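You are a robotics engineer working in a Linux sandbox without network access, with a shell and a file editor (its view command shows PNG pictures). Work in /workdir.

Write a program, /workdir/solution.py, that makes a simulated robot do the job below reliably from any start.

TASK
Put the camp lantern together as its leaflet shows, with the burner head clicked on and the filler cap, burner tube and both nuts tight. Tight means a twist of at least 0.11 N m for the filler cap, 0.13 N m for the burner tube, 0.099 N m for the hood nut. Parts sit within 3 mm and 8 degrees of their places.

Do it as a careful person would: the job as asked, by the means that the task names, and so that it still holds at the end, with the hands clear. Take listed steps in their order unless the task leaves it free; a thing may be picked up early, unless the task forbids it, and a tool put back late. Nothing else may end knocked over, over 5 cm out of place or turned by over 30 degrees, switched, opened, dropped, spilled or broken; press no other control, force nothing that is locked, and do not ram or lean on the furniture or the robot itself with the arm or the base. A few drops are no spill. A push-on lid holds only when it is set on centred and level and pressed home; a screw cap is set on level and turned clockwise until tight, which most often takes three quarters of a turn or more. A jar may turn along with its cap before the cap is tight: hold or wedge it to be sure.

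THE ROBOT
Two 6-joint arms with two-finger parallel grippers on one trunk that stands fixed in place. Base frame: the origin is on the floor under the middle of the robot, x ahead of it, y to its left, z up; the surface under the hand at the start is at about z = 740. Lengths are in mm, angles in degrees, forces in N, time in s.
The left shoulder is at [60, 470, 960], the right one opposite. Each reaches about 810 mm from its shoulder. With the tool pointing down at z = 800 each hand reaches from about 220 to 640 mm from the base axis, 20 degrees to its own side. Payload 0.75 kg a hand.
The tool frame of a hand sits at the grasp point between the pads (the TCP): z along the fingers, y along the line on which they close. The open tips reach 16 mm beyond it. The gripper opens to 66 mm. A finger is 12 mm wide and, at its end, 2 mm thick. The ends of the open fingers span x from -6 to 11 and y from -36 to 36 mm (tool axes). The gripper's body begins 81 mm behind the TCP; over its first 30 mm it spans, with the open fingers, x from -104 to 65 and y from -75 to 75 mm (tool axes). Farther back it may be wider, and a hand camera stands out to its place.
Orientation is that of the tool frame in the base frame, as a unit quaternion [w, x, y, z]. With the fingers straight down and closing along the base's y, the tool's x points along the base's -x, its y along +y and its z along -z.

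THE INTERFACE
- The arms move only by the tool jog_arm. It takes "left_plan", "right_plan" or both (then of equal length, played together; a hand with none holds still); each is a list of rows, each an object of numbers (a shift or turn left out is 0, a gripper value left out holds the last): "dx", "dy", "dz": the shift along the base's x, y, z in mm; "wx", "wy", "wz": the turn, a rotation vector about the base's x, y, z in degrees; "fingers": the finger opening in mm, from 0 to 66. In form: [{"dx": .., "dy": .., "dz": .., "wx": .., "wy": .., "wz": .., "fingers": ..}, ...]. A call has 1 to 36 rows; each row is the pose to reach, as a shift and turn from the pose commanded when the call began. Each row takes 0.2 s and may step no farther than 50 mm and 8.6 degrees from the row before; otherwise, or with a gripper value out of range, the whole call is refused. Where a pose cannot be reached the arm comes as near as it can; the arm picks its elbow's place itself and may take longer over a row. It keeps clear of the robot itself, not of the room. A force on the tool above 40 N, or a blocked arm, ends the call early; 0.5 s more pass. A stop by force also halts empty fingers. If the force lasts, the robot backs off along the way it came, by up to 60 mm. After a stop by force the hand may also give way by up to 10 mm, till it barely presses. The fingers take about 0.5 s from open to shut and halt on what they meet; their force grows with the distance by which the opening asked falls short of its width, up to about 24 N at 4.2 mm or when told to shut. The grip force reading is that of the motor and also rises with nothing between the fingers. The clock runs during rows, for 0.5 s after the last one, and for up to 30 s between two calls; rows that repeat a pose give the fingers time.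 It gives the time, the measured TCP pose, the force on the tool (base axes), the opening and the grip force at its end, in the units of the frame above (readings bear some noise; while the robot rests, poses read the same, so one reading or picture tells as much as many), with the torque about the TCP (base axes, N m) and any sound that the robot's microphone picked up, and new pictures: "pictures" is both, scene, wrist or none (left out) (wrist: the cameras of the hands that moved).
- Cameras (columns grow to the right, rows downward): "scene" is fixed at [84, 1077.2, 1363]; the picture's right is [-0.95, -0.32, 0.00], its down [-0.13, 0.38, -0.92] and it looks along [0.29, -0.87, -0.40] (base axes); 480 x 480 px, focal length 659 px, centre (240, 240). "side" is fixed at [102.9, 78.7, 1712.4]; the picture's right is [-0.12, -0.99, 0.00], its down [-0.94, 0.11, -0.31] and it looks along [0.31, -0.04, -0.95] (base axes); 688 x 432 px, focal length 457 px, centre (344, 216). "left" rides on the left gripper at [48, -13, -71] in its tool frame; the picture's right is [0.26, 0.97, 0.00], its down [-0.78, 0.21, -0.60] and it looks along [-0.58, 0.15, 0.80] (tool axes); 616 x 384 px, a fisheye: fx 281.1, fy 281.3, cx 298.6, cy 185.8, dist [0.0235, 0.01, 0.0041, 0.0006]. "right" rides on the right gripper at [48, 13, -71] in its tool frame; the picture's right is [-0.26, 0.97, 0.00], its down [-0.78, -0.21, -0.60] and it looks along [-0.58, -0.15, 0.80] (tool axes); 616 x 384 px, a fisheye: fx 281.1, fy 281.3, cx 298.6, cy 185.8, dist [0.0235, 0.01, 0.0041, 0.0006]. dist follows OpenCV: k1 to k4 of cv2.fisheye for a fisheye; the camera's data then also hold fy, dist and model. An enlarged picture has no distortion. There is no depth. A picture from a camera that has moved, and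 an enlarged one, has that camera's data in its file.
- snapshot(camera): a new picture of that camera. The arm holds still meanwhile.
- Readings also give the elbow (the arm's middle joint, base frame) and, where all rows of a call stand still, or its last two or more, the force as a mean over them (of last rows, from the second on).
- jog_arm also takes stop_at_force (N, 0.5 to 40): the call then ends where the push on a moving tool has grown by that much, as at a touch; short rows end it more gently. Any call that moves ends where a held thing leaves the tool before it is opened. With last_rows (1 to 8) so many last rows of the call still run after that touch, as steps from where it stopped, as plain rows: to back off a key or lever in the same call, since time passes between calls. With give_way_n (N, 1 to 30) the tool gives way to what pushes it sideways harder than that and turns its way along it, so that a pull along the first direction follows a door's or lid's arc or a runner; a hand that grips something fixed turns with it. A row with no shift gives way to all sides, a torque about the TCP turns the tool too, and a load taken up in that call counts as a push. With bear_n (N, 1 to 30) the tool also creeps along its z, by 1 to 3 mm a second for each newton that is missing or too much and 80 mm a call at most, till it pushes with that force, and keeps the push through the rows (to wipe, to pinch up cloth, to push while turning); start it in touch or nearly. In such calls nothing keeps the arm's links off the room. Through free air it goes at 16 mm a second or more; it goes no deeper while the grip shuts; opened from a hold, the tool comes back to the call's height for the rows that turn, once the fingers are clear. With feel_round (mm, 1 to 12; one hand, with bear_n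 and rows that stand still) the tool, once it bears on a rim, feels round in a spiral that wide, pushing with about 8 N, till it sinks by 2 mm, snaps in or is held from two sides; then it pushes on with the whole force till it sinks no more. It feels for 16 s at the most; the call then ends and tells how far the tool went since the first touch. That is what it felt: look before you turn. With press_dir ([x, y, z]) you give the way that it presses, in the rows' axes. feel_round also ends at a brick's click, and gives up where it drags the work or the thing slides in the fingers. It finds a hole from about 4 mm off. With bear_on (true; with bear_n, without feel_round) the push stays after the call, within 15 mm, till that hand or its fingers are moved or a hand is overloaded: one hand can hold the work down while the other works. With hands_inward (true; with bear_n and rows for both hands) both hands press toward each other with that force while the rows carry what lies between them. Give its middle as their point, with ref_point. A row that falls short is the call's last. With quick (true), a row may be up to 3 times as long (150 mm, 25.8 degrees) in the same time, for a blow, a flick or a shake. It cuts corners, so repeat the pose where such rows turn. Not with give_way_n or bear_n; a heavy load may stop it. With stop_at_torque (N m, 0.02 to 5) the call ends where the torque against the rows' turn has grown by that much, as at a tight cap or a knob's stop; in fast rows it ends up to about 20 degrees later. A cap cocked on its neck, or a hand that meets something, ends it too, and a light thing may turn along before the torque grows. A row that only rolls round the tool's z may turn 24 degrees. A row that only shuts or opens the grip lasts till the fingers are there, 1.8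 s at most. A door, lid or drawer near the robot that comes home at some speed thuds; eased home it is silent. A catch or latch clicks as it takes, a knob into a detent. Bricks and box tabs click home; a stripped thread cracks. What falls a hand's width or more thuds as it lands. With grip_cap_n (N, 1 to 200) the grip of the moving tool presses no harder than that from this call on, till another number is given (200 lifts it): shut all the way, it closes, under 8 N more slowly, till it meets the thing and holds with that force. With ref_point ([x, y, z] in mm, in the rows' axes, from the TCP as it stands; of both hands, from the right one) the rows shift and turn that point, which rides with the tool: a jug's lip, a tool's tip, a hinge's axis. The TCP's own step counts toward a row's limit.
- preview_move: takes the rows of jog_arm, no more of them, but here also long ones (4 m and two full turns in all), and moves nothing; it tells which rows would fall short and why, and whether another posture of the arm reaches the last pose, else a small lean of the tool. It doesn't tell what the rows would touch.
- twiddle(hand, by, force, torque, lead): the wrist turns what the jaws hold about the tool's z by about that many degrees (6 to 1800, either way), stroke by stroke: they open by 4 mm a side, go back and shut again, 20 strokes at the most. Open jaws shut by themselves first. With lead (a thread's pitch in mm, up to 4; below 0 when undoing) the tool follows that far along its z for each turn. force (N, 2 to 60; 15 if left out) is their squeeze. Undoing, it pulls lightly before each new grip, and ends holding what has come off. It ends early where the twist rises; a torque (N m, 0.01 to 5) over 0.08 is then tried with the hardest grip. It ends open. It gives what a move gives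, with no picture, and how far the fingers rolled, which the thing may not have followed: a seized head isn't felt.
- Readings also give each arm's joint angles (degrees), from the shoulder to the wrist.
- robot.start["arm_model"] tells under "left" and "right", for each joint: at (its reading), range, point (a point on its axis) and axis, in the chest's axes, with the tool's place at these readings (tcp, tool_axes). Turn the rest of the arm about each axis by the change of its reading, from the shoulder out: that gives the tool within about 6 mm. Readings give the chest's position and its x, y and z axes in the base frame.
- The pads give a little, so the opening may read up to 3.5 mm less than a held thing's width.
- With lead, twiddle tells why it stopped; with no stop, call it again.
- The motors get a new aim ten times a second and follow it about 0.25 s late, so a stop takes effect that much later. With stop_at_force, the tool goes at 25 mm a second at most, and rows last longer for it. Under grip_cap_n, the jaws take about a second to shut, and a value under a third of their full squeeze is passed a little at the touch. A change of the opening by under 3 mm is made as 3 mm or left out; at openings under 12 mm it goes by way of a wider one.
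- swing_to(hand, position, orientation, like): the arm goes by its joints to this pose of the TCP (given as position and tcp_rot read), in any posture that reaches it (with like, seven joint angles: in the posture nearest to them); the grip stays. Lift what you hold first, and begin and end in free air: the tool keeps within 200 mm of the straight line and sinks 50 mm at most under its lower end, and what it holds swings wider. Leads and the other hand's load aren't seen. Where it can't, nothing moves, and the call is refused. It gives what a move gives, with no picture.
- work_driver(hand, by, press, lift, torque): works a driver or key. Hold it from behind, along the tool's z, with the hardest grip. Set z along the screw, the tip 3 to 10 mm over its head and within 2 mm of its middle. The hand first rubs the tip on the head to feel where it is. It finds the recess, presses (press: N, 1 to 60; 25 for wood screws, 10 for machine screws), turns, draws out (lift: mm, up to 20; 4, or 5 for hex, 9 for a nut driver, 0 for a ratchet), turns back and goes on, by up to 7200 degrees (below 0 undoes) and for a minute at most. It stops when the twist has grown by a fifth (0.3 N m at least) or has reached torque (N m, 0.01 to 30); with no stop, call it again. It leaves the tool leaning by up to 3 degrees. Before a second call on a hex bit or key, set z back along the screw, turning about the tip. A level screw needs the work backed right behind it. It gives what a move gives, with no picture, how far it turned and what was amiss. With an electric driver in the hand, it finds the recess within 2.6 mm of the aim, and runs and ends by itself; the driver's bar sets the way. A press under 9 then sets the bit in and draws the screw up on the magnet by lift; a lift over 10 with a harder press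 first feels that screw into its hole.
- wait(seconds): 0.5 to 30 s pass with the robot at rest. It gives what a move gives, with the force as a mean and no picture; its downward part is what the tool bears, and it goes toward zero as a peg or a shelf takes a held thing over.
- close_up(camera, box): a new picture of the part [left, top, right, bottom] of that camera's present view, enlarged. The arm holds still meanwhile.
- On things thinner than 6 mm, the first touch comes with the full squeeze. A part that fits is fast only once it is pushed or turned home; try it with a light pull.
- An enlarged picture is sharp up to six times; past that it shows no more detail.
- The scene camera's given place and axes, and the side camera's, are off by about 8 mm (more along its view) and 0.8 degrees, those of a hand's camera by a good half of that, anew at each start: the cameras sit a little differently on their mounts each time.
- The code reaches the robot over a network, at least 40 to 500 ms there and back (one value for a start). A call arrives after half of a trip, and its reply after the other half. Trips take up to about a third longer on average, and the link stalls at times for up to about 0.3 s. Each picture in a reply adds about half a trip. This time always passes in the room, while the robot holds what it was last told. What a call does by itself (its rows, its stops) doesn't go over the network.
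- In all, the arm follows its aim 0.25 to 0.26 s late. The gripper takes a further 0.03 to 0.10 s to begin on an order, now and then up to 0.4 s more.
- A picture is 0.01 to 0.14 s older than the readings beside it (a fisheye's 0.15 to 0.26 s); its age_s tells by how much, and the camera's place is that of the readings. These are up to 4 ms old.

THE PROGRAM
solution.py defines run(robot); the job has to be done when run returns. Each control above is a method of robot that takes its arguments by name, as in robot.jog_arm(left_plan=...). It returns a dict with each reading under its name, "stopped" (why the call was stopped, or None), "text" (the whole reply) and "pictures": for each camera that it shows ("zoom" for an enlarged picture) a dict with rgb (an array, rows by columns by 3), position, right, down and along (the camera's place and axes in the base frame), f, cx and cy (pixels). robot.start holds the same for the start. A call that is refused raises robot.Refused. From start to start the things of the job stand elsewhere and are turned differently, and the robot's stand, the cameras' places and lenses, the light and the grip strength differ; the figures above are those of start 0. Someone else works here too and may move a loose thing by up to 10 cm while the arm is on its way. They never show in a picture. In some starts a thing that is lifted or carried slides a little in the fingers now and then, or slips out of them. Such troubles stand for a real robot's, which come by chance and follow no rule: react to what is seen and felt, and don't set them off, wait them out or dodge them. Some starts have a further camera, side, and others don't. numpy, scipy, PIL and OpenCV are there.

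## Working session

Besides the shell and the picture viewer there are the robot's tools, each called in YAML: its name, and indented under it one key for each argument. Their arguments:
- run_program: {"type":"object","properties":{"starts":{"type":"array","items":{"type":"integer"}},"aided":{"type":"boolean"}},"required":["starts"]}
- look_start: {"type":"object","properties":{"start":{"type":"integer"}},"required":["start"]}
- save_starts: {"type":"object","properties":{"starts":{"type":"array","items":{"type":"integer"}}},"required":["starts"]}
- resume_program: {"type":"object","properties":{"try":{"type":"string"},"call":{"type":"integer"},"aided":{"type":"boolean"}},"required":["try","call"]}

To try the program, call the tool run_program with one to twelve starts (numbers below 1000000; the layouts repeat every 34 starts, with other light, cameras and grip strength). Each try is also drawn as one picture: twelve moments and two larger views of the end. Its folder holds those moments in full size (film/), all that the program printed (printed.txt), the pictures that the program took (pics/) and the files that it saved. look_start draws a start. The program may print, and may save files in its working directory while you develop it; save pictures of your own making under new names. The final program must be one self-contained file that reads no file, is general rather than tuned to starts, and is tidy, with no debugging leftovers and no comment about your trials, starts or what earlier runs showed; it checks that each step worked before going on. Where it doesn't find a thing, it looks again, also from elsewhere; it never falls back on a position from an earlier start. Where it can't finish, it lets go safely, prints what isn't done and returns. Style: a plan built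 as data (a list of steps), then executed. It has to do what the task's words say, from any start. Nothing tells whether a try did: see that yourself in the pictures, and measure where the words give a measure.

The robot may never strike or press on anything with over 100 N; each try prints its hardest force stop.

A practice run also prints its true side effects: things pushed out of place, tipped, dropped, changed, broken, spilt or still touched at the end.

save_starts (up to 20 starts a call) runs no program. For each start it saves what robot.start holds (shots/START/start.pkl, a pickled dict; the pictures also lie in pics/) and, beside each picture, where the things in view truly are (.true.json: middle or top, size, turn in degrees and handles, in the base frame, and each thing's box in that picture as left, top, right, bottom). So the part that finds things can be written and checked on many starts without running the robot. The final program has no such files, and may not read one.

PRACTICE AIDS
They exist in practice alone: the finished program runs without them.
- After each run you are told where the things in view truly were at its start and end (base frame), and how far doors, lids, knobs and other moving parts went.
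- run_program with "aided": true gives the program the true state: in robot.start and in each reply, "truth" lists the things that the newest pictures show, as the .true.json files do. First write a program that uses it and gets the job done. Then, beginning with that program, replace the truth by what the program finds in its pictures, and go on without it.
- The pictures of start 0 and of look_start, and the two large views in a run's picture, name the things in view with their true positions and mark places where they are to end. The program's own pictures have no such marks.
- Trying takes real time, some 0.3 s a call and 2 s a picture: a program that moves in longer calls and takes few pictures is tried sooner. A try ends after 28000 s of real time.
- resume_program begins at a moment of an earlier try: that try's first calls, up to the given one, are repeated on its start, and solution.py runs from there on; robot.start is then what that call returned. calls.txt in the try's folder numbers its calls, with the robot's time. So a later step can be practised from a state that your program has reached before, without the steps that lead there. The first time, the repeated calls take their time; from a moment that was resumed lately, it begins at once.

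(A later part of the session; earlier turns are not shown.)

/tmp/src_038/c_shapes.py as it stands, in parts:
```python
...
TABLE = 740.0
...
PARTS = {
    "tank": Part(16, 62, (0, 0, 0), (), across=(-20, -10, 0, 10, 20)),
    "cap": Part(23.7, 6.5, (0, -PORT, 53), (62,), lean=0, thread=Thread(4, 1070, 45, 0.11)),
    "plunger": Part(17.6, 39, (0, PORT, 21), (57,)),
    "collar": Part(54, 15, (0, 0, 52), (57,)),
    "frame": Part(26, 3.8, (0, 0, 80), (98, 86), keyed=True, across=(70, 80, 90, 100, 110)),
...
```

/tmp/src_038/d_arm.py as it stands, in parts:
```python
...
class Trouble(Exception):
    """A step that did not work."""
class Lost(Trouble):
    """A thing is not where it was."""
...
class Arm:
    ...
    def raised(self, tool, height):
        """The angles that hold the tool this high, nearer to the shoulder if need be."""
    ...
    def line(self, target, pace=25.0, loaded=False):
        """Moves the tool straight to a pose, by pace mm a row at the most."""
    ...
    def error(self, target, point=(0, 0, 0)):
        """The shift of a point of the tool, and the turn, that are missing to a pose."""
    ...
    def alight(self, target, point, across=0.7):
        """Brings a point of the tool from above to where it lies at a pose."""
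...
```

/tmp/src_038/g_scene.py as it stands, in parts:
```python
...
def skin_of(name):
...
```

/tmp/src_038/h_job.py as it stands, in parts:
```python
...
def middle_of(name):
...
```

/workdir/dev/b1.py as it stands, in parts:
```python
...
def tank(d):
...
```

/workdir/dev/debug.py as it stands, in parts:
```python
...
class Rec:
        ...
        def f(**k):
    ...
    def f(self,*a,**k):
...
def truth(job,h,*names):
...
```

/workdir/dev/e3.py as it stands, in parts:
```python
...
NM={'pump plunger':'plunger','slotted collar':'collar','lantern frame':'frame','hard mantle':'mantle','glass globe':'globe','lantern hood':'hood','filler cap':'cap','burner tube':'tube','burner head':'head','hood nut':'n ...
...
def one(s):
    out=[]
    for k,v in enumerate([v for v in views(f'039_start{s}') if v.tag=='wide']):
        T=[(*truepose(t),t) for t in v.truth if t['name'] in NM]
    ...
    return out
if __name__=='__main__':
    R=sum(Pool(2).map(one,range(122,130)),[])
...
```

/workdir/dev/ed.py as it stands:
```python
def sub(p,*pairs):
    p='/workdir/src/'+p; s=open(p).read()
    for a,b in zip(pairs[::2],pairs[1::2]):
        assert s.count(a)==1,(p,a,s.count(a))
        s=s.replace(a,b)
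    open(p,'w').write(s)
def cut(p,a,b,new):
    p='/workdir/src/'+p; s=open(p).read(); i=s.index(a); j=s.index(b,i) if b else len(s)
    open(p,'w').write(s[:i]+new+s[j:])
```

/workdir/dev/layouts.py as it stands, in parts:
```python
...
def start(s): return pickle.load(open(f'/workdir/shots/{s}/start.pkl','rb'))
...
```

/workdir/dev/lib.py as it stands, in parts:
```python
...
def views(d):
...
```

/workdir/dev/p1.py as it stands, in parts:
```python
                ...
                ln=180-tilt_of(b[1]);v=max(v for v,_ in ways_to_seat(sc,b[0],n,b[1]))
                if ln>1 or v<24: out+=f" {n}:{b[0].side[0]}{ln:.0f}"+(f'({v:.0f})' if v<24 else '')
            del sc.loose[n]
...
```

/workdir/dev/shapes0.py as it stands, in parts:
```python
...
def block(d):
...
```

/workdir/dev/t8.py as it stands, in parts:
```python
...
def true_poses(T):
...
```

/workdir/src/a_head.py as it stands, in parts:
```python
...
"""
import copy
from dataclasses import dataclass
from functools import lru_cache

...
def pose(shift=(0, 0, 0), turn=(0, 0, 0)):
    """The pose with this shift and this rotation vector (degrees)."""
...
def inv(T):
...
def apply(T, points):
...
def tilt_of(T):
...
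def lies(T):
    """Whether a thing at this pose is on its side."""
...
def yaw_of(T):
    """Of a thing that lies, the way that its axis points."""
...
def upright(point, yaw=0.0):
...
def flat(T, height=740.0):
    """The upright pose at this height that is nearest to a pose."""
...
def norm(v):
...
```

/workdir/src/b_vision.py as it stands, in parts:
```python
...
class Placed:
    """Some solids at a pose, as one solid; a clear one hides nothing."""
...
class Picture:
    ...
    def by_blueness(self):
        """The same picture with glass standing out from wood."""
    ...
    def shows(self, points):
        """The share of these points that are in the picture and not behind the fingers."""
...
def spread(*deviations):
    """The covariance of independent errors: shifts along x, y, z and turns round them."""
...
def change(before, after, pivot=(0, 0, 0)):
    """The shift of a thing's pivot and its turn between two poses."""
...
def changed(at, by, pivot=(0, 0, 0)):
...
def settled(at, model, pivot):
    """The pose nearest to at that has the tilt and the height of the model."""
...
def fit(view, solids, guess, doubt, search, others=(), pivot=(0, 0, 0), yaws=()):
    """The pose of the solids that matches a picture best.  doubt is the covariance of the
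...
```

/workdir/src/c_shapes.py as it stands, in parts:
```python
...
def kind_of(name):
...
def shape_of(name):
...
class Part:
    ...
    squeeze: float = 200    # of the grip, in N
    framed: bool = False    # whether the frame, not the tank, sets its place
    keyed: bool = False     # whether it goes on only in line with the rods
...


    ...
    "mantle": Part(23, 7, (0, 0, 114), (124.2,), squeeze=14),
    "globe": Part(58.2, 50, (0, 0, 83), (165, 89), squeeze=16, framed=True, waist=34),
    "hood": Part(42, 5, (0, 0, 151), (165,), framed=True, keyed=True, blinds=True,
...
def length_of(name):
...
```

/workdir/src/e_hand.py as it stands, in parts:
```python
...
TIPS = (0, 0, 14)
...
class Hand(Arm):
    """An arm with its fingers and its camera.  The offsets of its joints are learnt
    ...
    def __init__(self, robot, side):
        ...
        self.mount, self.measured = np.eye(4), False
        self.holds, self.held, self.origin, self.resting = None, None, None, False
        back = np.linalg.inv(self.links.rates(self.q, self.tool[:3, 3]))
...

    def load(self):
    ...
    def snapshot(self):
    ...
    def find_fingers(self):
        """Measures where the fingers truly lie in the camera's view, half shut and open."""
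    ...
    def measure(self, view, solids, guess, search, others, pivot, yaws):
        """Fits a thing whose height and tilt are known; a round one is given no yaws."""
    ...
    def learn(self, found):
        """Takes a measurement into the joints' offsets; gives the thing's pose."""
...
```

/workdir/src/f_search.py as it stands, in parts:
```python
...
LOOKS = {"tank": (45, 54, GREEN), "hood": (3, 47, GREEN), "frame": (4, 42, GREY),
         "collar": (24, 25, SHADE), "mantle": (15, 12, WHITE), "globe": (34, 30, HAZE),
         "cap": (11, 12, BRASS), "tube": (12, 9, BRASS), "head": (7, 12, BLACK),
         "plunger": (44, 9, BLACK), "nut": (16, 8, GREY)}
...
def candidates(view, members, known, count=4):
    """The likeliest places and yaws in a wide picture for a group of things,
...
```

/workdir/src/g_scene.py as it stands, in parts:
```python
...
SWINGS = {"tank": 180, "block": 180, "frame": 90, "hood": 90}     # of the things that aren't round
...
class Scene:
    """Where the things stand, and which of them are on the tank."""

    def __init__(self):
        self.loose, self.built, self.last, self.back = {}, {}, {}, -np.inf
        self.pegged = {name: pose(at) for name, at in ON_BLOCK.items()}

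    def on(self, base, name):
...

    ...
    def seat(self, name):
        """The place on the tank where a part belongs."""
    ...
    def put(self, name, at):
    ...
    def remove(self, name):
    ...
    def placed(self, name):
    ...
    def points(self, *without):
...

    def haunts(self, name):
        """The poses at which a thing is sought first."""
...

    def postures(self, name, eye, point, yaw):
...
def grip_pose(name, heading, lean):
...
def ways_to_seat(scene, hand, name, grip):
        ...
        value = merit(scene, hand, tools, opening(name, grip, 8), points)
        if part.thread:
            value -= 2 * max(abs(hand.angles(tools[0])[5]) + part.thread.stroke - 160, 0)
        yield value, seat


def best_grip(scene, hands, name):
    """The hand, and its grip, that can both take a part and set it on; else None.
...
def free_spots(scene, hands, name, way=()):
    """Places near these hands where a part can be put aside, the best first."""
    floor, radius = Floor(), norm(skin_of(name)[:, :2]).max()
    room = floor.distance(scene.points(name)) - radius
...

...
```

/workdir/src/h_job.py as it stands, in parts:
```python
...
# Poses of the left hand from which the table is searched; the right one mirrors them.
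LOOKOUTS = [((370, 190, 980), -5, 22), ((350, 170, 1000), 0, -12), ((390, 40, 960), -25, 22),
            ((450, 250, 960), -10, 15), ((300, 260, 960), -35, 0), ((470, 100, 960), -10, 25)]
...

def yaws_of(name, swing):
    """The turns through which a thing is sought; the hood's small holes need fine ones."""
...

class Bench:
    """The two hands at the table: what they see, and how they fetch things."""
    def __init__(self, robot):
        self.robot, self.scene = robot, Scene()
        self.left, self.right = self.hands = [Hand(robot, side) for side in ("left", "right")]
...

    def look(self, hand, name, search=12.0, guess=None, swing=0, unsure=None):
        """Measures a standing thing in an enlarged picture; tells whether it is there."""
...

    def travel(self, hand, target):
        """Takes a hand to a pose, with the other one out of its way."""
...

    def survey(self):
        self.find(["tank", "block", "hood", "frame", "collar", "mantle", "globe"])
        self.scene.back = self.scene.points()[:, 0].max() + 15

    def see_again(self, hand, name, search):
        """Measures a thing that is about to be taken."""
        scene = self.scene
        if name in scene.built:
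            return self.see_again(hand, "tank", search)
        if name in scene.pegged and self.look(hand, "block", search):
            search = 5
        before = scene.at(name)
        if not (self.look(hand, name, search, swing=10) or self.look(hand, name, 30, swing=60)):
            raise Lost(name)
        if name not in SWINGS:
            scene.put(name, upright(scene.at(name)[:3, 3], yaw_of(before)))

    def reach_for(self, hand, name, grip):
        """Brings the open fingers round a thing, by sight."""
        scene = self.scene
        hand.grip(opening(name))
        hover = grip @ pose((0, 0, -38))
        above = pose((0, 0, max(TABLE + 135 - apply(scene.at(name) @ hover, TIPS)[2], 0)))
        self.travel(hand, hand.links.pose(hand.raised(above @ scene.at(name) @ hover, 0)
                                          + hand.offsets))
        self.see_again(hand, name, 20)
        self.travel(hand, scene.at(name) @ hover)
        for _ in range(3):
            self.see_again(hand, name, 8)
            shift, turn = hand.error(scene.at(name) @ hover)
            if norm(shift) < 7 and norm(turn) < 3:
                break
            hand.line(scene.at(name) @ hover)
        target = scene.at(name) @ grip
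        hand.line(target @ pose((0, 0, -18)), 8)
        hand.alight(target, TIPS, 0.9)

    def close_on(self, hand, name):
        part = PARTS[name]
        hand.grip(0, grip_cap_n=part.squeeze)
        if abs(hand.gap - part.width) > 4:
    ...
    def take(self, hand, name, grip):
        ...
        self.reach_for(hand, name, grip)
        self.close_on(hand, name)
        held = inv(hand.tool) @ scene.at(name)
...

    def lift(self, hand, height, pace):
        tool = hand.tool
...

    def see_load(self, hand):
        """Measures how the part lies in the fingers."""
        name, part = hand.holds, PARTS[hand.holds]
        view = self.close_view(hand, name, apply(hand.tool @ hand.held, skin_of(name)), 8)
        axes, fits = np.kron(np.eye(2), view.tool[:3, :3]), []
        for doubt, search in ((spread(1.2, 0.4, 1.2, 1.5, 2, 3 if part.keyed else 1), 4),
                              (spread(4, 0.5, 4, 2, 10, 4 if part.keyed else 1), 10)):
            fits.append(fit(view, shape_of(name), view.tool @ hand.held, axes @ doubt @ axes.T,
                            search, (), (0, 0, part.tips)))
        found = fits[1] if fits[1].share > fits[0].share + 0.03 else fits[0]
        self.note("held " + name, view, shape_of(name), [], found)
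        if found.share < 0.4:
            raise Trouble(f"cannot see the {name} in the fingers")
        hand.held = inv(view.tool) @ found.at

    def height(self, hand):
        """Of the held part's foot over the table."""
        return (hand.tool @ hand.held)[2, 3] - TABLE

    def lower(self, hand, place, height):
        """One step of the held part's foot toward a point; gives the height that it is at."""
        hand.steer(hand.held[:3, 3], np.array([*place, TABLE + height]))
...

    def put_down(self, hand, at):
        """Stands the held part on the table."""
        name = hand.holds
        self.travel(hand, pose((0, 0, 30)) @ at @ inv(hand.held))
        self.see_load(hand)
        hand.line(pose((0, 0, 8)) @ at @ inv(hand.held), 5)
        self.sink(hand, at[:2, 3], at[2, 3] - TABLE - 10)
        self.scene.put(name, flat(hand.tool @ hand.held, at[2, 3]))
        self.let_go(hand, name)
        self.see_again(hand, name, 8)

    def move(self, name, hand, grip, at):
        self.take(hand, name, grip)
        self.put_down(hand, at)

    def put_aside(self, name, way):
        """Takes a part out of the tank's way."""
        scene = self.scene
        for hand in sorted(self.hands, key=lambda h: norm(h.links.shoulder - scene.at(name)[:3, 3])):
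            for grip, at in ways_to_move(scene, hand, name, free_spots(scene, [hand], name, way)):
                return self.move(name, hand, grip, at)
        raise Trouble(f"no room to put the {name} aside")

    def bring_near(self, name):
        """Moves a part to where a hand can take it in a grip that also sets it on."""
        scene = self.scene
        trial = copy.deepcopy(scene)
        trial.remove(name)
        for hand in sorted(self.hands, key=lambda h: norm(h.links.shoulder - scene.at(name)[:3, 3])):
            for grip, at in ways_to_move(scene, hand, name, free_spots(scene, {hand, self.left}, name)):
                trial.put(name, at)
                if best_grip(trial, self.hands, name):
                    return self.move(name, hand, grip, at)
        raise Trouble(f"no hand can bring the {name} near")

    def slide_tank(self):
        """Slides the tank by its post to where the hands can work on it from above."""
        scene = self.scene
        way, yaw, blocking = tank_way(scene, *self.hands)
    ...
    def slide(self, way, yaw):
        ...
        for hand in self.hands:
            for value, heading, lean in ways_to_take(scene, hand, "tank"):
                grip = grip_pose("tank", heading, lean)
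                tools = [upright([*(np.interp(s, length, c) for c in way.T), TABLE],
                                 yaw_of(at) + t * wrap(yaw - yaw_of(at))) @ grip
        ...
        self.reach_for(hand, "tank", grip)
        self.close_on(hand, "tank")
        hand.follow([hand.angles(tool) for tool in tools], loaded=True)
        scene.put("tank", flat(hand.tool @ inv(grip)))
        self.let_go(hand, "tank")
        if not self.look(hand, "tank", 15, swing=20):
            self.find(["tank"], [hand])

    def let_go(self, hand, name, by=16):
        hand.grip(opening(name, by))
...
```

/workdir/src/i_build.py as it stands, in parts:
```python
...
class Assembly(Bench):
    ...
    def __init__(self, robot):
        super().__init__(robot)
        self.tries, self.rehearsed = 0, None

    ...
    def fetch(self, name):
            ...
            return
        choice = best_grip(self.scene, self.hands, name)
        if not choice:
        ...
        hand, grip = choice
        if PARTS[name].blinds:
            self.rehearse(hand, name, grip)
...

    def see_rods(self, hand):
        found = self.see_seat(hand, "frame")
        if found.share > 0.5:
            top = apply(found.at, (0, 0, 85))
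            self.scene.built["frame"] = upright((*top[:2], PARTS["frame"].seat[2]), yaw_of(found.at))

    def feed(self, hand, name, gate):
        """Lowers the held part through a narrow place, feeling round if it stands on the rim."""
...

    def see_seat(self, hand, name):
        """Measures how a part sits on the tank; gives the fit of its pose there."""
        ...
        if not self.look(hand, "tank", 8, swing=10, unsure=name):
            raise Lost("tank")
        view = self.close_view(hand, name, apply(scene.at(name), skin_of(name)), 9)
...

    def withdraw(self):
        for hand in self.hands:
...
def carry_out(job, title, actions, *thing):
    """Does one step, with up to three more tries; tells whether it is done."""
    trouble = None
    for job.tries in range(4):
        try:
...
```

```bash
cd /workdir/dev; python3 - <<'E'
from ed import *
sub('g_scene.py','{}, {}, {}, -np.inf\n','{}, {}, {}, 600.0\n',
'floor, radius = Floor(), norm(skin_of(name)[:, :2]).max()','floor, radius = Floor(), max(norm(skin_of(name)[:, :2]).max(), length_of(name) / 2)',
'''    """Where the things stand, and which of them are on the tank."""''','''    """Where the things are: loose, on the tank or on the block.  The hands keep in front
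    of back, as the leaflet stands behind the things."""''')
cut('h_job.py','LOOKOUTS =','REST','''LOOKOUTS = [((390, 120, 980), 0, -25), ((460, 120, 980), 30, -15), ((320, 40, 980), -30, -15),
            ((460, 280, 980), -30, -15), ((390, 280, 980), -30, -30), ((470, 100, 970), -10, 25),
            ((370, 190, 980), -5, 22)]
''')
cut('h_job.py','def yaws_of','class Bench','''def yaws_of(name, at, swing):
    """The turns through which a thing is sought; the hood's small holes need fine ones."""
    if name not in SWINGS and not lies(at):
        return ()
    swing = min(swing, SWINGS.get(name, 180))
    return np.arange(-90, 90, 3) if name == "hood" else np.arange(-swing, swing + 1, 10)


''')
cut('h_job.py','    def look(','    def travel','''    def look(self, hand, name, search=12.0, guesses=(), swing=0, unsure=None):
        """Measures a thing in an enlarged picture, near to where it was or to one of some
        guesses; tells whether it is there."""
        scene, names, middle = self.scene, self.group(name), middle_of(name)
        poses, others = guesses or [scene.at(name)], scene.names(*names)
        solids = [Placed(shape_of(n), scene.on(name, n), lines=n == name or n not in ("globe", unsure))
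                  for n in names]
        hiders, skin = [scene.placed(n) for n in others] + hand.load(), Placed(solids).skin()[::3]
        view = self.close_view(hand, name, np.vstack([apply(at, skin) for at in poses]), search + 3)
        found = max((hand.measure(view, solids, at, search, hiders, middle, yaws_of(name, at, swing))
                     for at in poses), key=lambda f: f.share * (f.count >= 40))
        self.note(name, view, solids, hiders, found)
        faint = name == "globe" or name in scene.pegged or len(names) > 4 and name == "tank"
        if found.count < 40 or found.share < (0.4 if faint else 0.6 if guesses else 0.5):
            return False
        if guesses and any(norm(apply(scene.at(n), middle_of(n)) - apply(found.at, middle)) < 13
                           for n in others if n != "block"):
            return False
        scene.put(name, hand.learn(found))
        return True

    def note(self, *a):
        pass

    def spot(self, hand, view, name):
        """Seeks a thing at its likeliest places in a wide picture; tells whether it is found."""
        scene = self.scene
        members = ({n: at[:3, 3] for n, at in scene.pegged.items()} if name == "block"
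                   else {name: np.zeros(3)})
        known = [apply(scene.at(n), skin_of(n)) for n in scene.names("block", *self.group(name))]
        places = [[at] for at in scene.haunts(name)]
        places += [scene.postures(name, view.eye, *place) for place in candidates(view, members, known)]
        return any(view.shows(apply(guesses[0], skin_of(name)[::5])) > 0.75
                   and self.look(hand, name, 25, guesses, swing=180) for guesses in places)

    def find(self, names):
        """Searches the table for some things, from one place after the other."""
        for lookout, hand in itertools.product(LOOKOUTS, self.hands):
            if not names:
                break
            self.travel(hand, mirrored(hand, *lookout))
            if not hand.holds:
                hand.find_fingers()
            view = hand.snapshot()
            names = [name for name in names if not self.spot(hand, view, name)]
        if names:
            raise Trouble("cannot find the " + ", ".join(names))
        self.scene.back = max(self.scene.back, self.scene.points()[:, 0].max() + 15)

''')
sub('a_head.py','import copy\n','import copy\nimport itertools\n')
cut('h_job.py','    def survey','    def lift','''    def survey(self):
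        self.find([name for name in ("tank", "block", "hood", "frame", "collar", "mantle", "globe")
                   if name not in self.scene.loose])

    def see_again(self, hand, name, search):
        """Measures a thing that is about to be taken."""
        scene = self.scene
        if name in scene.built:
            return self.see_again(hand, "tank", search)
        if name in scene.pegged and self.look(hand, "block", search):
            search = 5
        if not (self.look(hand, name, search, swing=10) or self.look(hand, name, 30, swing=60)):
            raise Lost(name)

    def reach_for(self, hand, name, grip):
        """Brings the open fingers round a thing, by sight."""
        scene = self.scene
        hand.find_fingers()
        hand.grip(opening(name, grip))
        hover, planned = grip @ pose((0, 0, -38)), scene.at(name)
        above = pose((0, 0, max(TABLE + 135 - apply(planned @ hover, TIPS)[2], 0)))
        self.travel(hand, hand.links.pose(hand.raised(above @ planned @ hover, 0) + hand.offsets))
        self.see_again(hand, name, 20)
        self.travel(hand, scene.at(name) @ hover)
        for _ in range(3):
            self.see_again(hand, name, 8)
            shift, turn = hand.error(scene.at(name) @ hover)
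            if norm(shift) < 7 and norm(turn) < 3:
                break
            hand.line(scene.at(name) @ hover)
        target = scene.at(name) @ grip
        if norm(change(planned @ grip, target)[:3]) > 25:
            raise Trouble(f"the {name} has moved")
        hand.line(target @ pose((0, 0, -18)), 8)
        hand.alight(target, TIPS, 0.9)

    def close_on(self, hand, name, grip):
        hand.grip(0, grip_cap_n=PARTS[name].squeeze)
        if abs(hand.gap - width_of(name, grip)) > 4:
            raise Trouble(f"the fingers closed to {hand.gap:.0f} mm on the {name}")

    def take(self, hand, name, grip):
        scene = self.scene
        self.reach_for(hand, name, grip)
        self.close_on(hand, name, grip)
        hand.holds, hand.held = name, inv(hand.tool) @ scene.at(name)
        hand.held[1, 3] -= apply(hand.held @ grip, TIPS)[1]
        height = 46 if name == "plunger" else 24
        scene.remove(name)
        self.lift(hand, height, 6)
        self.see_load(hand)

''')
cut('h_job.py','    def see_load','    def height','''    def see_load(self, hand):
        """Measures how the part lies in the fingers; it may have slid or swung in them."""
        name, keyed = hand.holds, PARTS[hand.holds].keyed
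        view = self.close_view(hand, name, apply(hand.tool @ hand.held, skin_of(name)), 10)
        axes, pads = np.kron(np.eye(2), view.tool[:3, :3]), apply(inv(hand.held), TIPS)

        def fitted(swing, doubt, search, yaws=()):
            guess = changed(view.tool @ hand.held, swing * axes[:, 4], pads)
            return fit(view, shape_of(name), guess, axes @ doubt @ axes.T, search, (), pads, yaws)

        fast = fitted(0, spread(1.2, 0.4, 1.2, 1.5, 2, 3 if keyed else 1), 4)
        slid = max((fitted(swing, spread(5, 0.5, 5, 2, 10, 8 if keyed else 1), 12,
                           range(-15, 16, 3) if keyed else ()) for swing in (-6, 0, 6)),
                   key=lambda f: f.share)
        found = slid if slid.share > fast.share + 0.03 else fast
        self.note("held " + name, view, shape_of(name), [], found)
        if found.share < (0.3 if name == "globe" else 0.4):
            raise Trouble(f"cannot see the {name} in the fingers")
        hand.held = inv(view.tool) @ found.at

''')
cut('h_job.py','    def put_down','    def slide_tank','''    def put_down(self, hand, at):
        """Leaves the held part at a pose."""
        name = hand.holds
        self.travel(hand, pose((0, 0, 30)) @ at @ inv(hand.held))
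        self.see_load(hand)
        hand.line(pose((0, 0, 8)) @ at @ inv(hand.held), 5)
        self.sink(hand, at[:2, 3], at[2, 3] - TABLE - 10)
        self.scene.put(name, settled(hand.tool @ hand.held, at, middle_of(name)))
        self.let_go(hand)
        self.see_again(hand, name, 8)

    def move(self, name, hand, grip, at):
        self.take(hand, name, grip)
        self.put_down(hand, at)

    def put_aside(self, name, way):
        """Takes a part out of the tank's way."""
        scene = self.scene
        for hand in nearest_first(scene, self.hands, name):
            for grip, at in ways_to_move(scene, hand, name, free_spots(scene, [hand], name, way)):
                return self.move(name, hand, grip, at)
        raise Trouble(f"no room to put the {name} aside")

    def bring_near(self, name):
        """Moves a part, and stands it up if it has fallen over, till a hand can take it
        in a grip that also sets it on; gives that hand and grip."""
        scene = self.scene
        for _ in range(4):
            choice = best_grip(scene, self.hands, name)
            if choice:
                return choice
            move = next_move(scene, self.hands, name, 1) or next_move(scene, self.hands, name, 2)
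            if not move:
                break
            self.move(name, *move)
        raise Trouble(f"no hand can take the {name} to its seat")

''')
sub('h_job.py','''            for value, heading, lean in ways_to_take(scene, hand, "tank"):
                grip = grip_pose("tank", heading, lean)
''','''            for value, grip in ways_to_take(scene, hand, "tank"):
''','self.close_on(hand, "tank")','self.close_on(hand, "tank", grip)','self.let_go(hand, "tank")','self.let_go(hand)','self.find(["tank"], [hand])','raise Lost("tank")')
cut('h_job.py','    def let_go',None,'''    def let_go(self, hand, by=18):
        hand.grip(min(hand.gap + by, 66))
        hand.holds = None
        self.lift(hand, 40, 8)
''')
sub('e_hand.py','self.holds, self.held, self.origin, self.resting = None, None, None, False','self.holds, self.held, self.resting = None, None, False')
cut('i_build.py','        choice = best_grip','        if PARTS[name].blinds','''        hand, grip = self.bring_near(name)
''')
sub('i_build.py','hand.grip(opening(name))','hand.grip(opening(name, grip))')
E
sed -n '/def find_fingers/,/def measure/p' ../src/e_hand.py; grep -h "fingers" ../runs/038*/out.txt | grep -v closed | awk '{print $3,$4,$5}' | sort | uniq -c; grep -h "grip 0 ->" ../runs/038_start114/out.txt | awk '{print $6}' | uniq | tr '\n' ' '
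```

```text
    def find_fingers(self):
        """Measures where the fingers truly lie in the camera's view, half shut and open."""
        found = []
        for gap in (30, 66):
            self.grip(gap)
            lines = finger_lines(self.gap)
            ends = np.vstack([line.ends for line in lines]).reshape(-1, 3)
            view = self.zoom(apply(self.tool, np.vstack([ends + 8, ends - 8])))
            view.screens, tool = [], view.tool
            best = fit(view, lines, tool, spread(4, 4, 4, 0.1, 0.1, 0.1), 12)
            found.append(change(np.eye(4), inv(best.at) @ tool))
            if best.share < 0.5:
                return
        if norm(found[0] - found[1]) < 3:
            self.mount, self.measured = changed(self.mount, np.mean(found, 0)), True

    def measure(self, view, solids, guess, search, others, pivot, yaws):
      2 TROUBLE Trouble('cannot see
     12 fingers left True
     11 fingers right True
18.0 16.0 22.8 23.2 22.8 23.2 22.8 16.4 52.0 24.8 16.8 16.4 16.8 14.4 22.8 56.8 40.8 14.4 14.8 14.4 14.8 14.4 14.8 14.4 
```

```bash
cd /workdir/dev; python3 - <<'E'
from ed import *
cut('h_job.py','        for lookout, hand in itertools','        if names:\n            raise','''        for lookout, hand in itertools.product(LOOKOUTS, self.hands):
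            if names or not hand.measured:
                self.travel(hand, mirrored(hand, *lookout))
                if not hand.holds:
                    hand.grip(66) if hand.measured else hand.find_fingers()
                view = hand.snapshot()
                names = [name for name in names if not self.spot(hand, view, name)]
''')
sub('h_job.py','        hand.find_fingers()\n        hand.grip(opening','        hand.grip(opening','by=18','by=17',
'''                if not hand.holds:
                    hand.grip(66) if hand.measured else hand.find_fingers()
''','''                if not hand.holds:
                    hand.grip(66)
                    if not hand.measured:
                        hand.find_fingers()
''')
cut('i_build.py','    def see_rods','    def feed','''    def see_rods(self, hand):
        found = self.see_seat(hand, "frame")
        if found.share > 0.5:
            top = apply(found.at, (0, 0, length_of("frame")))
            self.scene.built["frame"] = upright((*top[:2], PARTS["frame"].seat[2]), yaw_of(found.at))

''')
sub('i_build.py','''        scene = self.scene

        def target():
            foot = upright(scene.at(name)[:3, 3], yaw_of(scene.at("tank")))
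            return foot @ grip_pose(name, heading, 0)

        hand.grip(opening(name, 10))''','''        scene, grip = self.scene, grip_pose(name, heading, 0)

        def target():
            return upright(scene.at(name)[:3, 3], yaw_of(scene.at("tank"))) @ grip

        hand.grip(opening(name, grip, 10))''','self.close_on(hand, name)','self.close_on(hand, name, grip)')
cut('i_build.py','    def see_seat','    def withdraw','''    def see_tank_without(self, hand, name):
        """Measures the tank by all that is on it but one part."""
        if not (self.look(hand, "tank", 8, swing=10, unsure=name)
                or self.look(hand, "tank", 30, swing=60, unsure=name)):
            raise Lost("tank")

    def see_seat(self, hand, name):
        """Measures how a part sits on the tank; gives the fit of its pose there."""
        scene = self.scene
        view = self.close_view(hand, name, apply(scene.at(name), skin_of(name)), 9)
        others = [scene.placed(n) for n in scene.names(name)]
        doubt = spread(0.6, 0.6, 4, 1.5, 1.5, 2 if PARTS[name].keyed else 0.1)
        found = fit(view, shape_of(name), scene.at(name), doubt, 6, others, middle_of(name))
        self.note("seat " + name, view, shape_of(name), others, found)
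        found.at = inv(scene.at("tank")) @ found.at
        return found

    def check(self, name):
        """Lets go of a part and makes sure by sight that it sits where it belongs."""
        scene, part, hand = self.scene, PARTS[name], self.holder(name)
        if hand:
            self.let_go(hand, 9)
        else:
            hand = self.hand_over(name)
        self.see_tank_without(hand, name)
        found = self.see_seat(hand, name)
        off = found.at[:3, 3] - scene.seat(name)[:3, 3]
        if found.share < least_share(name):
            raise Trouble(f"cannot see the {name} in its place")
        if norm(off[:2]) > 2.8 or abs(off[2]) > 2 or tilt_of(found.at) > 5:
            self.take_note_of(name, found.at)
            raise Trouble(f"the {name} does not sit in its place")
        if part.keyed:
            scene.built[name] = flat(found.at, part.seat[2])
        if name == "tube":
            self.see_tank_without(hand, "frame")
            self.see_rods(hand)

    def get_free(self):
        """Takes the hands up, away from the work; they keep only what is loose."""
        for hand in self.hands:
            if not hand.resting:
                if hand.holds in self.scene.built or hand.gap < 8:
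                    hand.holds = None
                if not hand.holds:
                    hand.grip(min(hand.gap + 10, 66))
                self.lift(hand, 40, 8)

    def recover(self, trouble):
        """Gets the hands free again and finds what is lost or has been dropped."""
        scene = self.scene
        self.get_free()
        if isinstance(trouble, Lost):
            name = trouble.args[0]
            base = [name] if name == "tank" else ["block"] if name in scene.pegged else []
            if name != "tank":
                scene.remove(name)
            self.find(base)
        self.find([name for name in scene.last if name not in scene.names() and not self.holder(name)])

    def put_back(self):
        """Leaves a part that is still held where it was taken from."""
        self.get_free()
        for hand in self.hands:
            if hand.holds:
                self.put_down(hand, self.scene.last[hand.holds])

''')
E
grep -h "SEAT" ../runs/038*/out.txt | sed 's/^\[[0-9]* [0-9]*s\] SEAT //; s/[][]/ /g; s/nut /nut/' | awk '{n[$1]++; s=$NF; if(!($1 in m)||s<m[$1])m[$1]=s; z=$4<0?-$4:$4; if(z>Z[$1])Z[$1]=z; r=sqrt($2*$2+$3*$3); if(r>R[$1])R[$1]=r; t=sqrt($6*$6+$7*$7); if(t>T[$1])T[$1]=t} END{for(k in n)print k,n[k],"minshare",m[k],"maxz",Z[k],"maxr",R[k],"maxtilt",T[k]}'; grep -h "look held" ../runs/038*/out.txt | sed 's/nut /nut/' | awk '{k=$5; s=$7; n[k]++; if(!(k in m)||s<m[k])m[k]=s} END{for(k in n)print k,n[k],m[k]}'; grep -h "look " ../runs/038*/out.txt | grep -v -e held -e seat| sed 's/nut /nut/' | awk '{k=$4; s=int($6*10); H[k,s]++; n[k]++} END{for(k in n){printf "%s:",k; for(i=0;i<10;i++)printf " %d",H[k,i]; print ""}}'
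```

```text
cap 11 minshare 0.72 maxz 1.61 maxr 0.385876 maxtilt 0.667083
mantle 9 minshare 0.80 maxz 0.74 maxr 0.685055 maxtilt 1.24391
frame 29 minshare 0.29 maxz 0.36 maxr 0.876641 maxtilt 0.920054
globe 10 minshare 0.37 maxz 1 maxr 1.15918 maxtilt 0.620081
tube 9 minshare 0.74 maxz 0.67 maxr 0.864928 maxtilt 0.579741
plunger 11 minshare 0.65 maxz 1.1 maxr 0.449444 maxtilt 2.90291
nut1 8 minshare 0.80 maxz 1.02 maxr 1.09 maxtilt 0.620322
hood 4 minshare 0.85 maxz 0.31 maxr 1.3544 maxtilt 0.322025
nut2 8 minshare 0.74 maxz 1.36 maxr 1.56975 maxtilt 1.68345
head 9 minshare 0.63 maxz 0.92 maxr 0.645368 maxtilt 2.04299
collar 11 minshare 0.84 maxz 0.35 maxr 0.76243 maxtilt 0.402616
cap 33 0.79
mantle 27 0.61
frame 50 0.57
globe 40 0.25
tube 27 0.79
plunger 33 0.48
nut1 12 0.82
hood 48 0.46
nut2 12 0.75
head 27 0.69
collar 33 0.71
cap: 4 4 0 0 0 0 3 18 2 0
block: 0 0 27 44 28 3 12 66 45 0
tank: 0 1 3 1 2 6 103 531 288 0
mantle: 2 0 0 11 7 1 0 5 23 5
frame: 0 12 9 8 2 0 0 7 39 0
tube: 6 2 0 0 0 1 11 7 1 0
plunger: 0 0 0 0 0 0 1 14 7 0
globe: 4 9 2 0 0 2 23 5 0 0
nut1: 0 0 0 0 0 0 1 7 0 0
hood: 0 0 0 3 0 0 0 0 30 5
nut2: 0 0 0 0 0 0 5 3 0 0
head: 0 0 0 0 0 0 0 12 8 0
collar: 0 2 0 0 0 0 0 2 32 2
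```

```bash
cd /workdir/dev; python3 - <<'E'
from ed import *
sub('i_build.py','            hand = self.hand_over(name)\n','            hand = min(self.hands, key=lambda h: h.resting)\n',
'least_share(name)','part.share',
'''            self.take_note_of(name, found.at)
''','''            if part.thread:
                scene.built[name][2, 3] += max(off[2], 0)
            elif not part.clicks:
                scene.remove(name)
                scene.put(name, scene.at("tank") @ found.at)
''',
'''        """Lets go of a part and makes sure by sight that it sits where it belongs."""''',
'''        """Lets go of a part and makes sure by sight that it sits where it belongs.
        One that does not is left to be screwed farther down, or to be taken again."""''',
'for job.tries in range(4)','for job.tries in range(6)','up to three more','up to five more')
sub('c_shapes.py','''    framed: bool''','''    share: float = 0.4      # of its lines that show at the least, in the hand or on the tank
    framed: bool''','squeeze=16, framed','squeeze=16, share=0.22, framed')
sub('h_job.py','(0.3 if name == "globe" else 0.4)','PARTS[name].share','slid.share > fast.share + 0.03','slid.share > max(fast.share + 0.03, 0.45)')
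E
cat > e6.py <<'E'
from lib import *
import time
for run,name in(('038_start117','hood'),('038_start114','globe'),('038_start120','frame')):
  for v in views(run):
    if v.tag!='held '+name: continue
    h=[x for x in v.hands if x[2]==name][0]
    class H: holds=name;held=h[3];tool=v.tool
    class B(Bench):
        def __init__(s): pass
        def close_view(s,hand,n,p,m): return v.by_blueness() if n=='globe' else v
        def note(s,t,view,so,o,f): s.f=f
    b=B();t=time.time()
    try: b.see_load(H)
    except Trouble: pass
    print(name,v.call,'was %.2f now %.2f'%(v.share,b.f.share),change(h[3],inv(v.tool)@b.f.at,(0,0,5)),'%.1fs'%(time.time()-t))
E
python3 e6.py
```

```text
hood 988 was 0.81 now 0.81 [-0.14 -0.31 -0.12  0.16 -0.11  0.31] 1.8s
hood 991 was 0.68 now 0.85 [ 0.09 -0.02  0.87  1.17  0.25  5.26] 1.9s
hood 1035 was 0.66 now 0.87 [-0.63 -0.02 -0.56  0.75 -4.91  7.24] 1.8s
hood 1074 was 0.68 now 0.88 [-0.53  0.07 -0.29  0.36 -8.46  9.24] 2.2s
hood 1080 was 0.68 now 0.84 [-0.29 -0.29  4.26 -0.04 -1.56 10.12] 1.7s
hood 1096 was 0.68 now 0.84 [ 1.12 -0.21 -0.01  0.59  7.95  9.  ] 2.1s
hood 1102 was 0.64 now 0.85 [-0.33  0.43 -0.22  0.03  0.41  6.67] 1.5s
hood 1124 was 0.69 now 0.89 [-0.79  0.02 -0.2  -0.39 -8.38  7.64] 2.0s
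hood 1128 was 0.68 now 0.88 [-0.13  0.15 -0.01 -0.6  -0.93  8.36] 1.4s
globe 881 was 0.62 now 0.62 [ 0.39 -0.13 -0.12 -0.03  0.04 -0.02] 1.2s
globe 886 was 0.67 now 0.67 [-0.04  0.13  0.05 -0.06  0.04  0.02] 1.3s
globe 898 was 0.63 now 0.63 [-0.11  0.01 -0.02  0.   -0.07  0.  ] 1.3s
globe 917 was 0.46 now 0.46 [-0.11 -0.22 -0.04  0.12 -0.24 -0.03] 1.2s
frame 66 was 0.85 now 0.84 [-0.38  0.17  0.04  0.01  0.11  0.02] 2.6s
frame 69 was 0.83 now 0.83 [-0.01  0.08  0.1  -0.1  -0.05  0.13] 1.9s
frame 436 was 0.85 now 0.85 [-0.46  0.05 -0.49 -0.23  0.05  0.06] 2.2s
frame 441 was 0.88 now 0.87 [ 0.1   0.02  0.05 -0.02  0.1  -0.18] 2.4s
frame 462 was 0.87 now 0.87 [ 0.11 -0.03  0.07 -0.06  0.06  0.17] 2.0s
frame 484 was 0.84 now 0.84 [-0.15  0.05 -0.53 -1.39  0.28  1.52] 2.2s
```

```bash
cd /workdir/dev; cat > e7.py <<'E'
from e3 import *
from layouts import start
class R: pass
r=R();r.start=start(0)
def one(s):
    out=[];rng=np.random.default_rng(s);V=views(f'039_start{s}');loose=[v for v in V if v.tag=='wide'][0].loose
    sc=Scene();sc.loose={n:loose[n] for n in('tank','block')};sc.pegged={}
    seen=set()
    for v in V:
        if v.tag!='zoom' or v.thing['name'] not in NM: continue
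        t=v.thing;n=NM[t['name']];c=np.array(t['centre'],float);tilt=t.get('tilt') or 0
        if c[2]>790 or n in('frame','hood') or (tilt==0 and (n,) in seen): continue
        if tilt==0: seen.add((n,))
        h=Hand(r,v.side);h.q,h.offsets,h.doubt,h.learnt_at=v.q,v.offsets,v.doubt,v.q
        p=c+(v.eye-c)*(740+7-c[2])/(v.eye[2]-c[2]);p[2]=740;p[:2]+=rng.normal(0,3,2)
        wrong=rng.choice([k for k in('cap','tube','nut 1','mantle','head','plunger','collar') if k!=n])
        row=[s,n,tilt,c[2]]
        for name in(n,wrong):
            view=v.by_blueness() if name=='globe' else v
            fs=[h.measure(view,shape_of(name),at,25,[sc.placed('tank'),sc.placed('block')],middle_of(name),yaws_of(name,at,180)) for at in sc.postures(name,v.eye,p,0)]
            fs.sort(key=lambda f:-f.share*(f.count>=40))
            row.append([(name,round(tilt_of(f.guess)),round(apply(f.guess,middle_of(name))[2]),round(f.share,2)) for f in fs[:2]])
        out.append(row)
    return out
if __name__=='__main__':
    R=sum(Pool(2).map(one,range(122,130)),[]);pickle.dump(R,open('/tmp/e7.pkl','wb'))
    ok=collections.defaultdict(list)
    for s,n,tilt,z,a,b in R:
        good=abs(a[0][1]-tilt)<15 and abs(a[0][2]-z)<8
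        if good: ok[n,a[0][1]].append(f"{a[0][3]:.2f}/{a[1][3] if len(a)>1 else 0:.2f}".replace('0.',''))
        else: print('BAD',s,n,tilt,z,[x[1:] for x in a])
    for k in sorted(ok): print(k,*ok[k])
    print(sorted([(r[5][0][3],r[1],r[2],r[5][0][:2]) for r in R])[::-1][:12])
E
time python3 e7.py 2>&1 | sed 's/np.float64//g; s/np.str_//g'
```

```text
BAD 122 nut 1 90 748.0 [(0, 750, (0.5)), (180, 750, (0.39))]
BAD 123 head 180 747.0 [(0, 747, (0.45))]
BAD 123 nut 1 90 748.0 [(180, 750, (0.45)), (90, 748, (0.43))]
BAD 123 head 180 747.0 [(0, 747, (0.43))]
BAD 123 collar 32 766.0 [(90, 767, (0.38)), (0, 754, (0.24))]
BAD 123 collar 32 766.0 [(90, 767, (0.28)), (90, 794, (0.24))]
BAD 124 mantle 117 753.0 [(90, 752, (0.54)), (0, 754, (0.48))]
BAD 124 globe 3 776.0 [(90, 769, (0.48)), (0, 774, (0.41))]
BAD 125 mantle 90 752.0 [(0, 754, (0.69)), (0, 780, (0.33))]
BAD 126 head 169 748.0 [(0, 747, (0.44)), (0, 774, (0.37))]
BAD 126 head 169 748.0 [(0, 747, (0.37)), (0, 774, (0.33))]
BAD 127 nut 1 90 748.0 [(0, 778, (0.29)), (180, 778, (0.22))]
BAD 128 mantle 90 752.0 [(0, 754, (0.38)), (90, 752, (0.32))]
BAD 128 mantle 90 752.0 [(0, 754, (0.44)), (90, 752, (0.3))]
BAD 129 globe 12 782.0 [(90, 769, (0.6)), (0, 774, (0.26))]
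BAD 129 globe 12 782.0 [(90, 769, (0.34)), (0, 774, (0.2))]
BAD 129 tube 0 781.0 [(90, 776, (0.33)), (0, 754, (0.27))]
('cap', 0) 77/64 84/55 85/53 92/61
('cap', 180) 83/62 78/59
('collar', 0) 85/33 87/50 84/31 84/35
('collar', 90) 76/20 82/23 82/24
('globe', 0) 61/48 61/33 39/34
('globe', 90) 56/12 30/09 61/13 40/13 57/11 49/10
('head', 0) 78/00 78/00 92/00 94/00 78/00
('mantle', 0) 86/48 77/35 85/41
('mantle', 90) 66/46 92/29 85/31
('nut 1', 0) 75/48 81/80 73/42 79/70 72/45 73/31
('nut 1', 90) 31/30 41/39 88/43 93/62 57/29 77/34 75/42
('nut 1', 180) 75/58 83/63
('plunger', 84) 70/25 83/44 67/31 84/34 32/32 39/53
('tube', 0) 72/43 77/39 91/83 72/27
('tube', 90) 41/28 43/27 79/34 85/28 78/26
[((0.97), 'nut 1', 180, (('plunger'), 84)), ((0.92), 'cap', 0, (('tube'), 0)), ((0.87), 'plunger', 84, (('nut 1'), 90)), ((0.79), 'nut 1', 0, (('cap'), 0)), ((0.64), 'collar', 90, (('nut 1'), 90)), ((0.61), 'head', 0, (('cap'), 0)), ((0.6), 'head', 169, (('collar'), 90)), ((0.58), 'mantle', 90, (('tube'), 90)), ((0.57), 'plunger', 84, (('mantle'), 90)), ((0.56), 'plunger', 84, (('nut 1'), 0)), ((0.56), 'cap', 180, (('mantle'), 0)), ((0.53), 'collar', 32, (('cap'), 90))]
real	1m20.632s
user	2m25.930s
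sys	0m2.749s
```

```bash
cd /workdir/dev; python3 - <<'E'
from ed import *
sub('h_job.py','''                     for at in poses), key=lambda f: f.share * (f.count >= 40))''','''                     for at in poses), key=lambda f: f.share * (f.count >= 40) - tilt_of(f.guess) / 4000)''',
'''        if guesses and any(norm(apply(scene.at(n), middle_of(n)) - apply(found.at, middle)) < 13
                           for n in others if n != "block"):
            return False
''','''        if guesses and name != "block" and scene.taken(apply(found.at, middle), *names):
            return False
''',
'''        for lookout, hand in itertools.product(LOOKOUTS, self.hands):
''','''        first = max(self.tries - 1, 0)
        for lookout, hand in itertools.product(LOOKOUTS[first:] + LOOKOUTS[:first], self.hands):
''','self.robot, self.scene = robot, Scene()','self.robot, self.scene, self.tries = robot, Scene(), 0')
sub('i_build.py','self.tries, self.rehearsed = 0, None','self.rehearsed = None')
sub('g_scene.py','''    def haunts(self''','''    def taken(self, point, *without):
        """Whether a known thing stands at this place."""
        return any(norm((apply(self.at(name), middle_of(name)) - point)[:2])
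                   < max(LOOKS[kind_of(name)][1], 13) for name in self.names("block", *without))

    def haunts(self''')
E
cat > p2.py <<'E'
from s1 import *
import time
class R: pass
class Dry(Assembly):
    def move(s,name,hand,grip,at): s.out+=f' MOVE {name}:{hand.side[0]}{lean_of(grip):.0f}{"e"*int(endwise(grip))}->{at[:2,3].astype(int)}t{tilt_of(at):.0f}'; s.scene.remove(name); s.scene.put(name,at)
def mk(s,noise,rng):
    r=R();r.start=start(s);j=Dry(r);sc=j.scene;j.out=''
    for n,a in true_poses(truth(s)):
        if n=='tank' or n in('block','collar','frame','mantle','globe','hood'): sc.loose[n]=pose((*rng.normal(0,noise,2),0))@a
    for h in j.hands: h.offsets=rng.normal(0,noise/6,6)*(.3,.3,.5,1,.5,1)
    sc.back=sc.points()[:,0].max()+15
    return j
def one(a):
    s,noise,seed=a;rng=np.random.default_rng(seed*100+s)
    t=time.time();j=mk(s,noise,rng);sc,H=j.scene,j.hands
    try:
        way,TURN,block=tank_way(sc,*H)
        j.out=f"{s}"
        for n in block: j.put_aside(n,way)
        if not any(ways_to_take(sc,h,'tank') for h in H): j.out+=' TANK NONE'
        sc.loose['tank']=upright((*way[-1],740),TURN)
        for n in list(PARTS)[1:]:
            b=j.bring_near(n)
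            ln=lean_of(b[1]);v=max(v for v,_ in ways_to_seat(sc,b[0],n,b[1]))
            if ln>42 or v<18: j.out+=f" {n}:{b[0].side[0]}{ln:.0f}"+(f'({v:.0f})' if v<18 else '')
            sc.remove(n); sc.built[n]=pose(PARTS[n].seat)
    except Trouble as e: j.out+=f' FAIL {e}'
    return j.out+' %.0fs'%(time.time()-t)
if __name__=='__main__':
  from multiprocessing import Pool
  for o in Pool(2).imap(one,[(s,float(sys.argv[1]),int(sys.argv[2])) for s in [int(a) for a in sys.argv[3:]] or range(34)]): print(o,flush=True)
E
export OMP_NUM_THREADS=1 OPENBLAS_NUM_THREADS=1; time python3 p2.py 2 1
```

```text
0 MOVE globe:r0->[270 -75]t0 MOVE hood:r20->[285 -95]t0 13s
1 7s
2 6s
3 mantle:l45 5s
4 MOVE frame:r0->[ 335 -115]t0 7s
5 MOVE collar:l0->[395 285]t0 MOVE globe:r0->[270 -60]t0 MOVE hood:r20->[285 -85]t0 14s
6 MOVE frame:r0->[ 325 -190]t0 8s
7 6s
8 7s
9 7s
10 6s
11 7s
12 mantle:l50 5s
13 6s
14 7s
15 mantle:l50 7s
16 7s
17 MOVE frame:r0->[ 390 -290]t0 6s
18 MOVE frame:r0->[ 415 -165]t0 7s
19 MOVE frame:r0->[ 410 -200]t0 7s
20 MOVE frame:r0->[ 285 -140]t0 7s
21 5s
22 7s
23 6s
24 MOVE mantle:l0->[400 300]t0 MOVE globe:r0->[270 -55]t0 MOVE hood:r20->[285 -70]t0 17s
25 MOVE frame:r0->[ 340 -180]t0 8s
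26 MOVE frame:r0->[280 -95]t0 MOVE globe:r0->[270 -85]t0 MOVE hood:r30->[ 285 -100]t0 16s
27 8s
28 7s
29 6s
30 8s
31 MOVE frame:r0->[ 395 -220]t0 7s
32 7s
33 mantle:l45 6s
real	2m11.313s
user	4m19.560s
sys	0m0.230s
```

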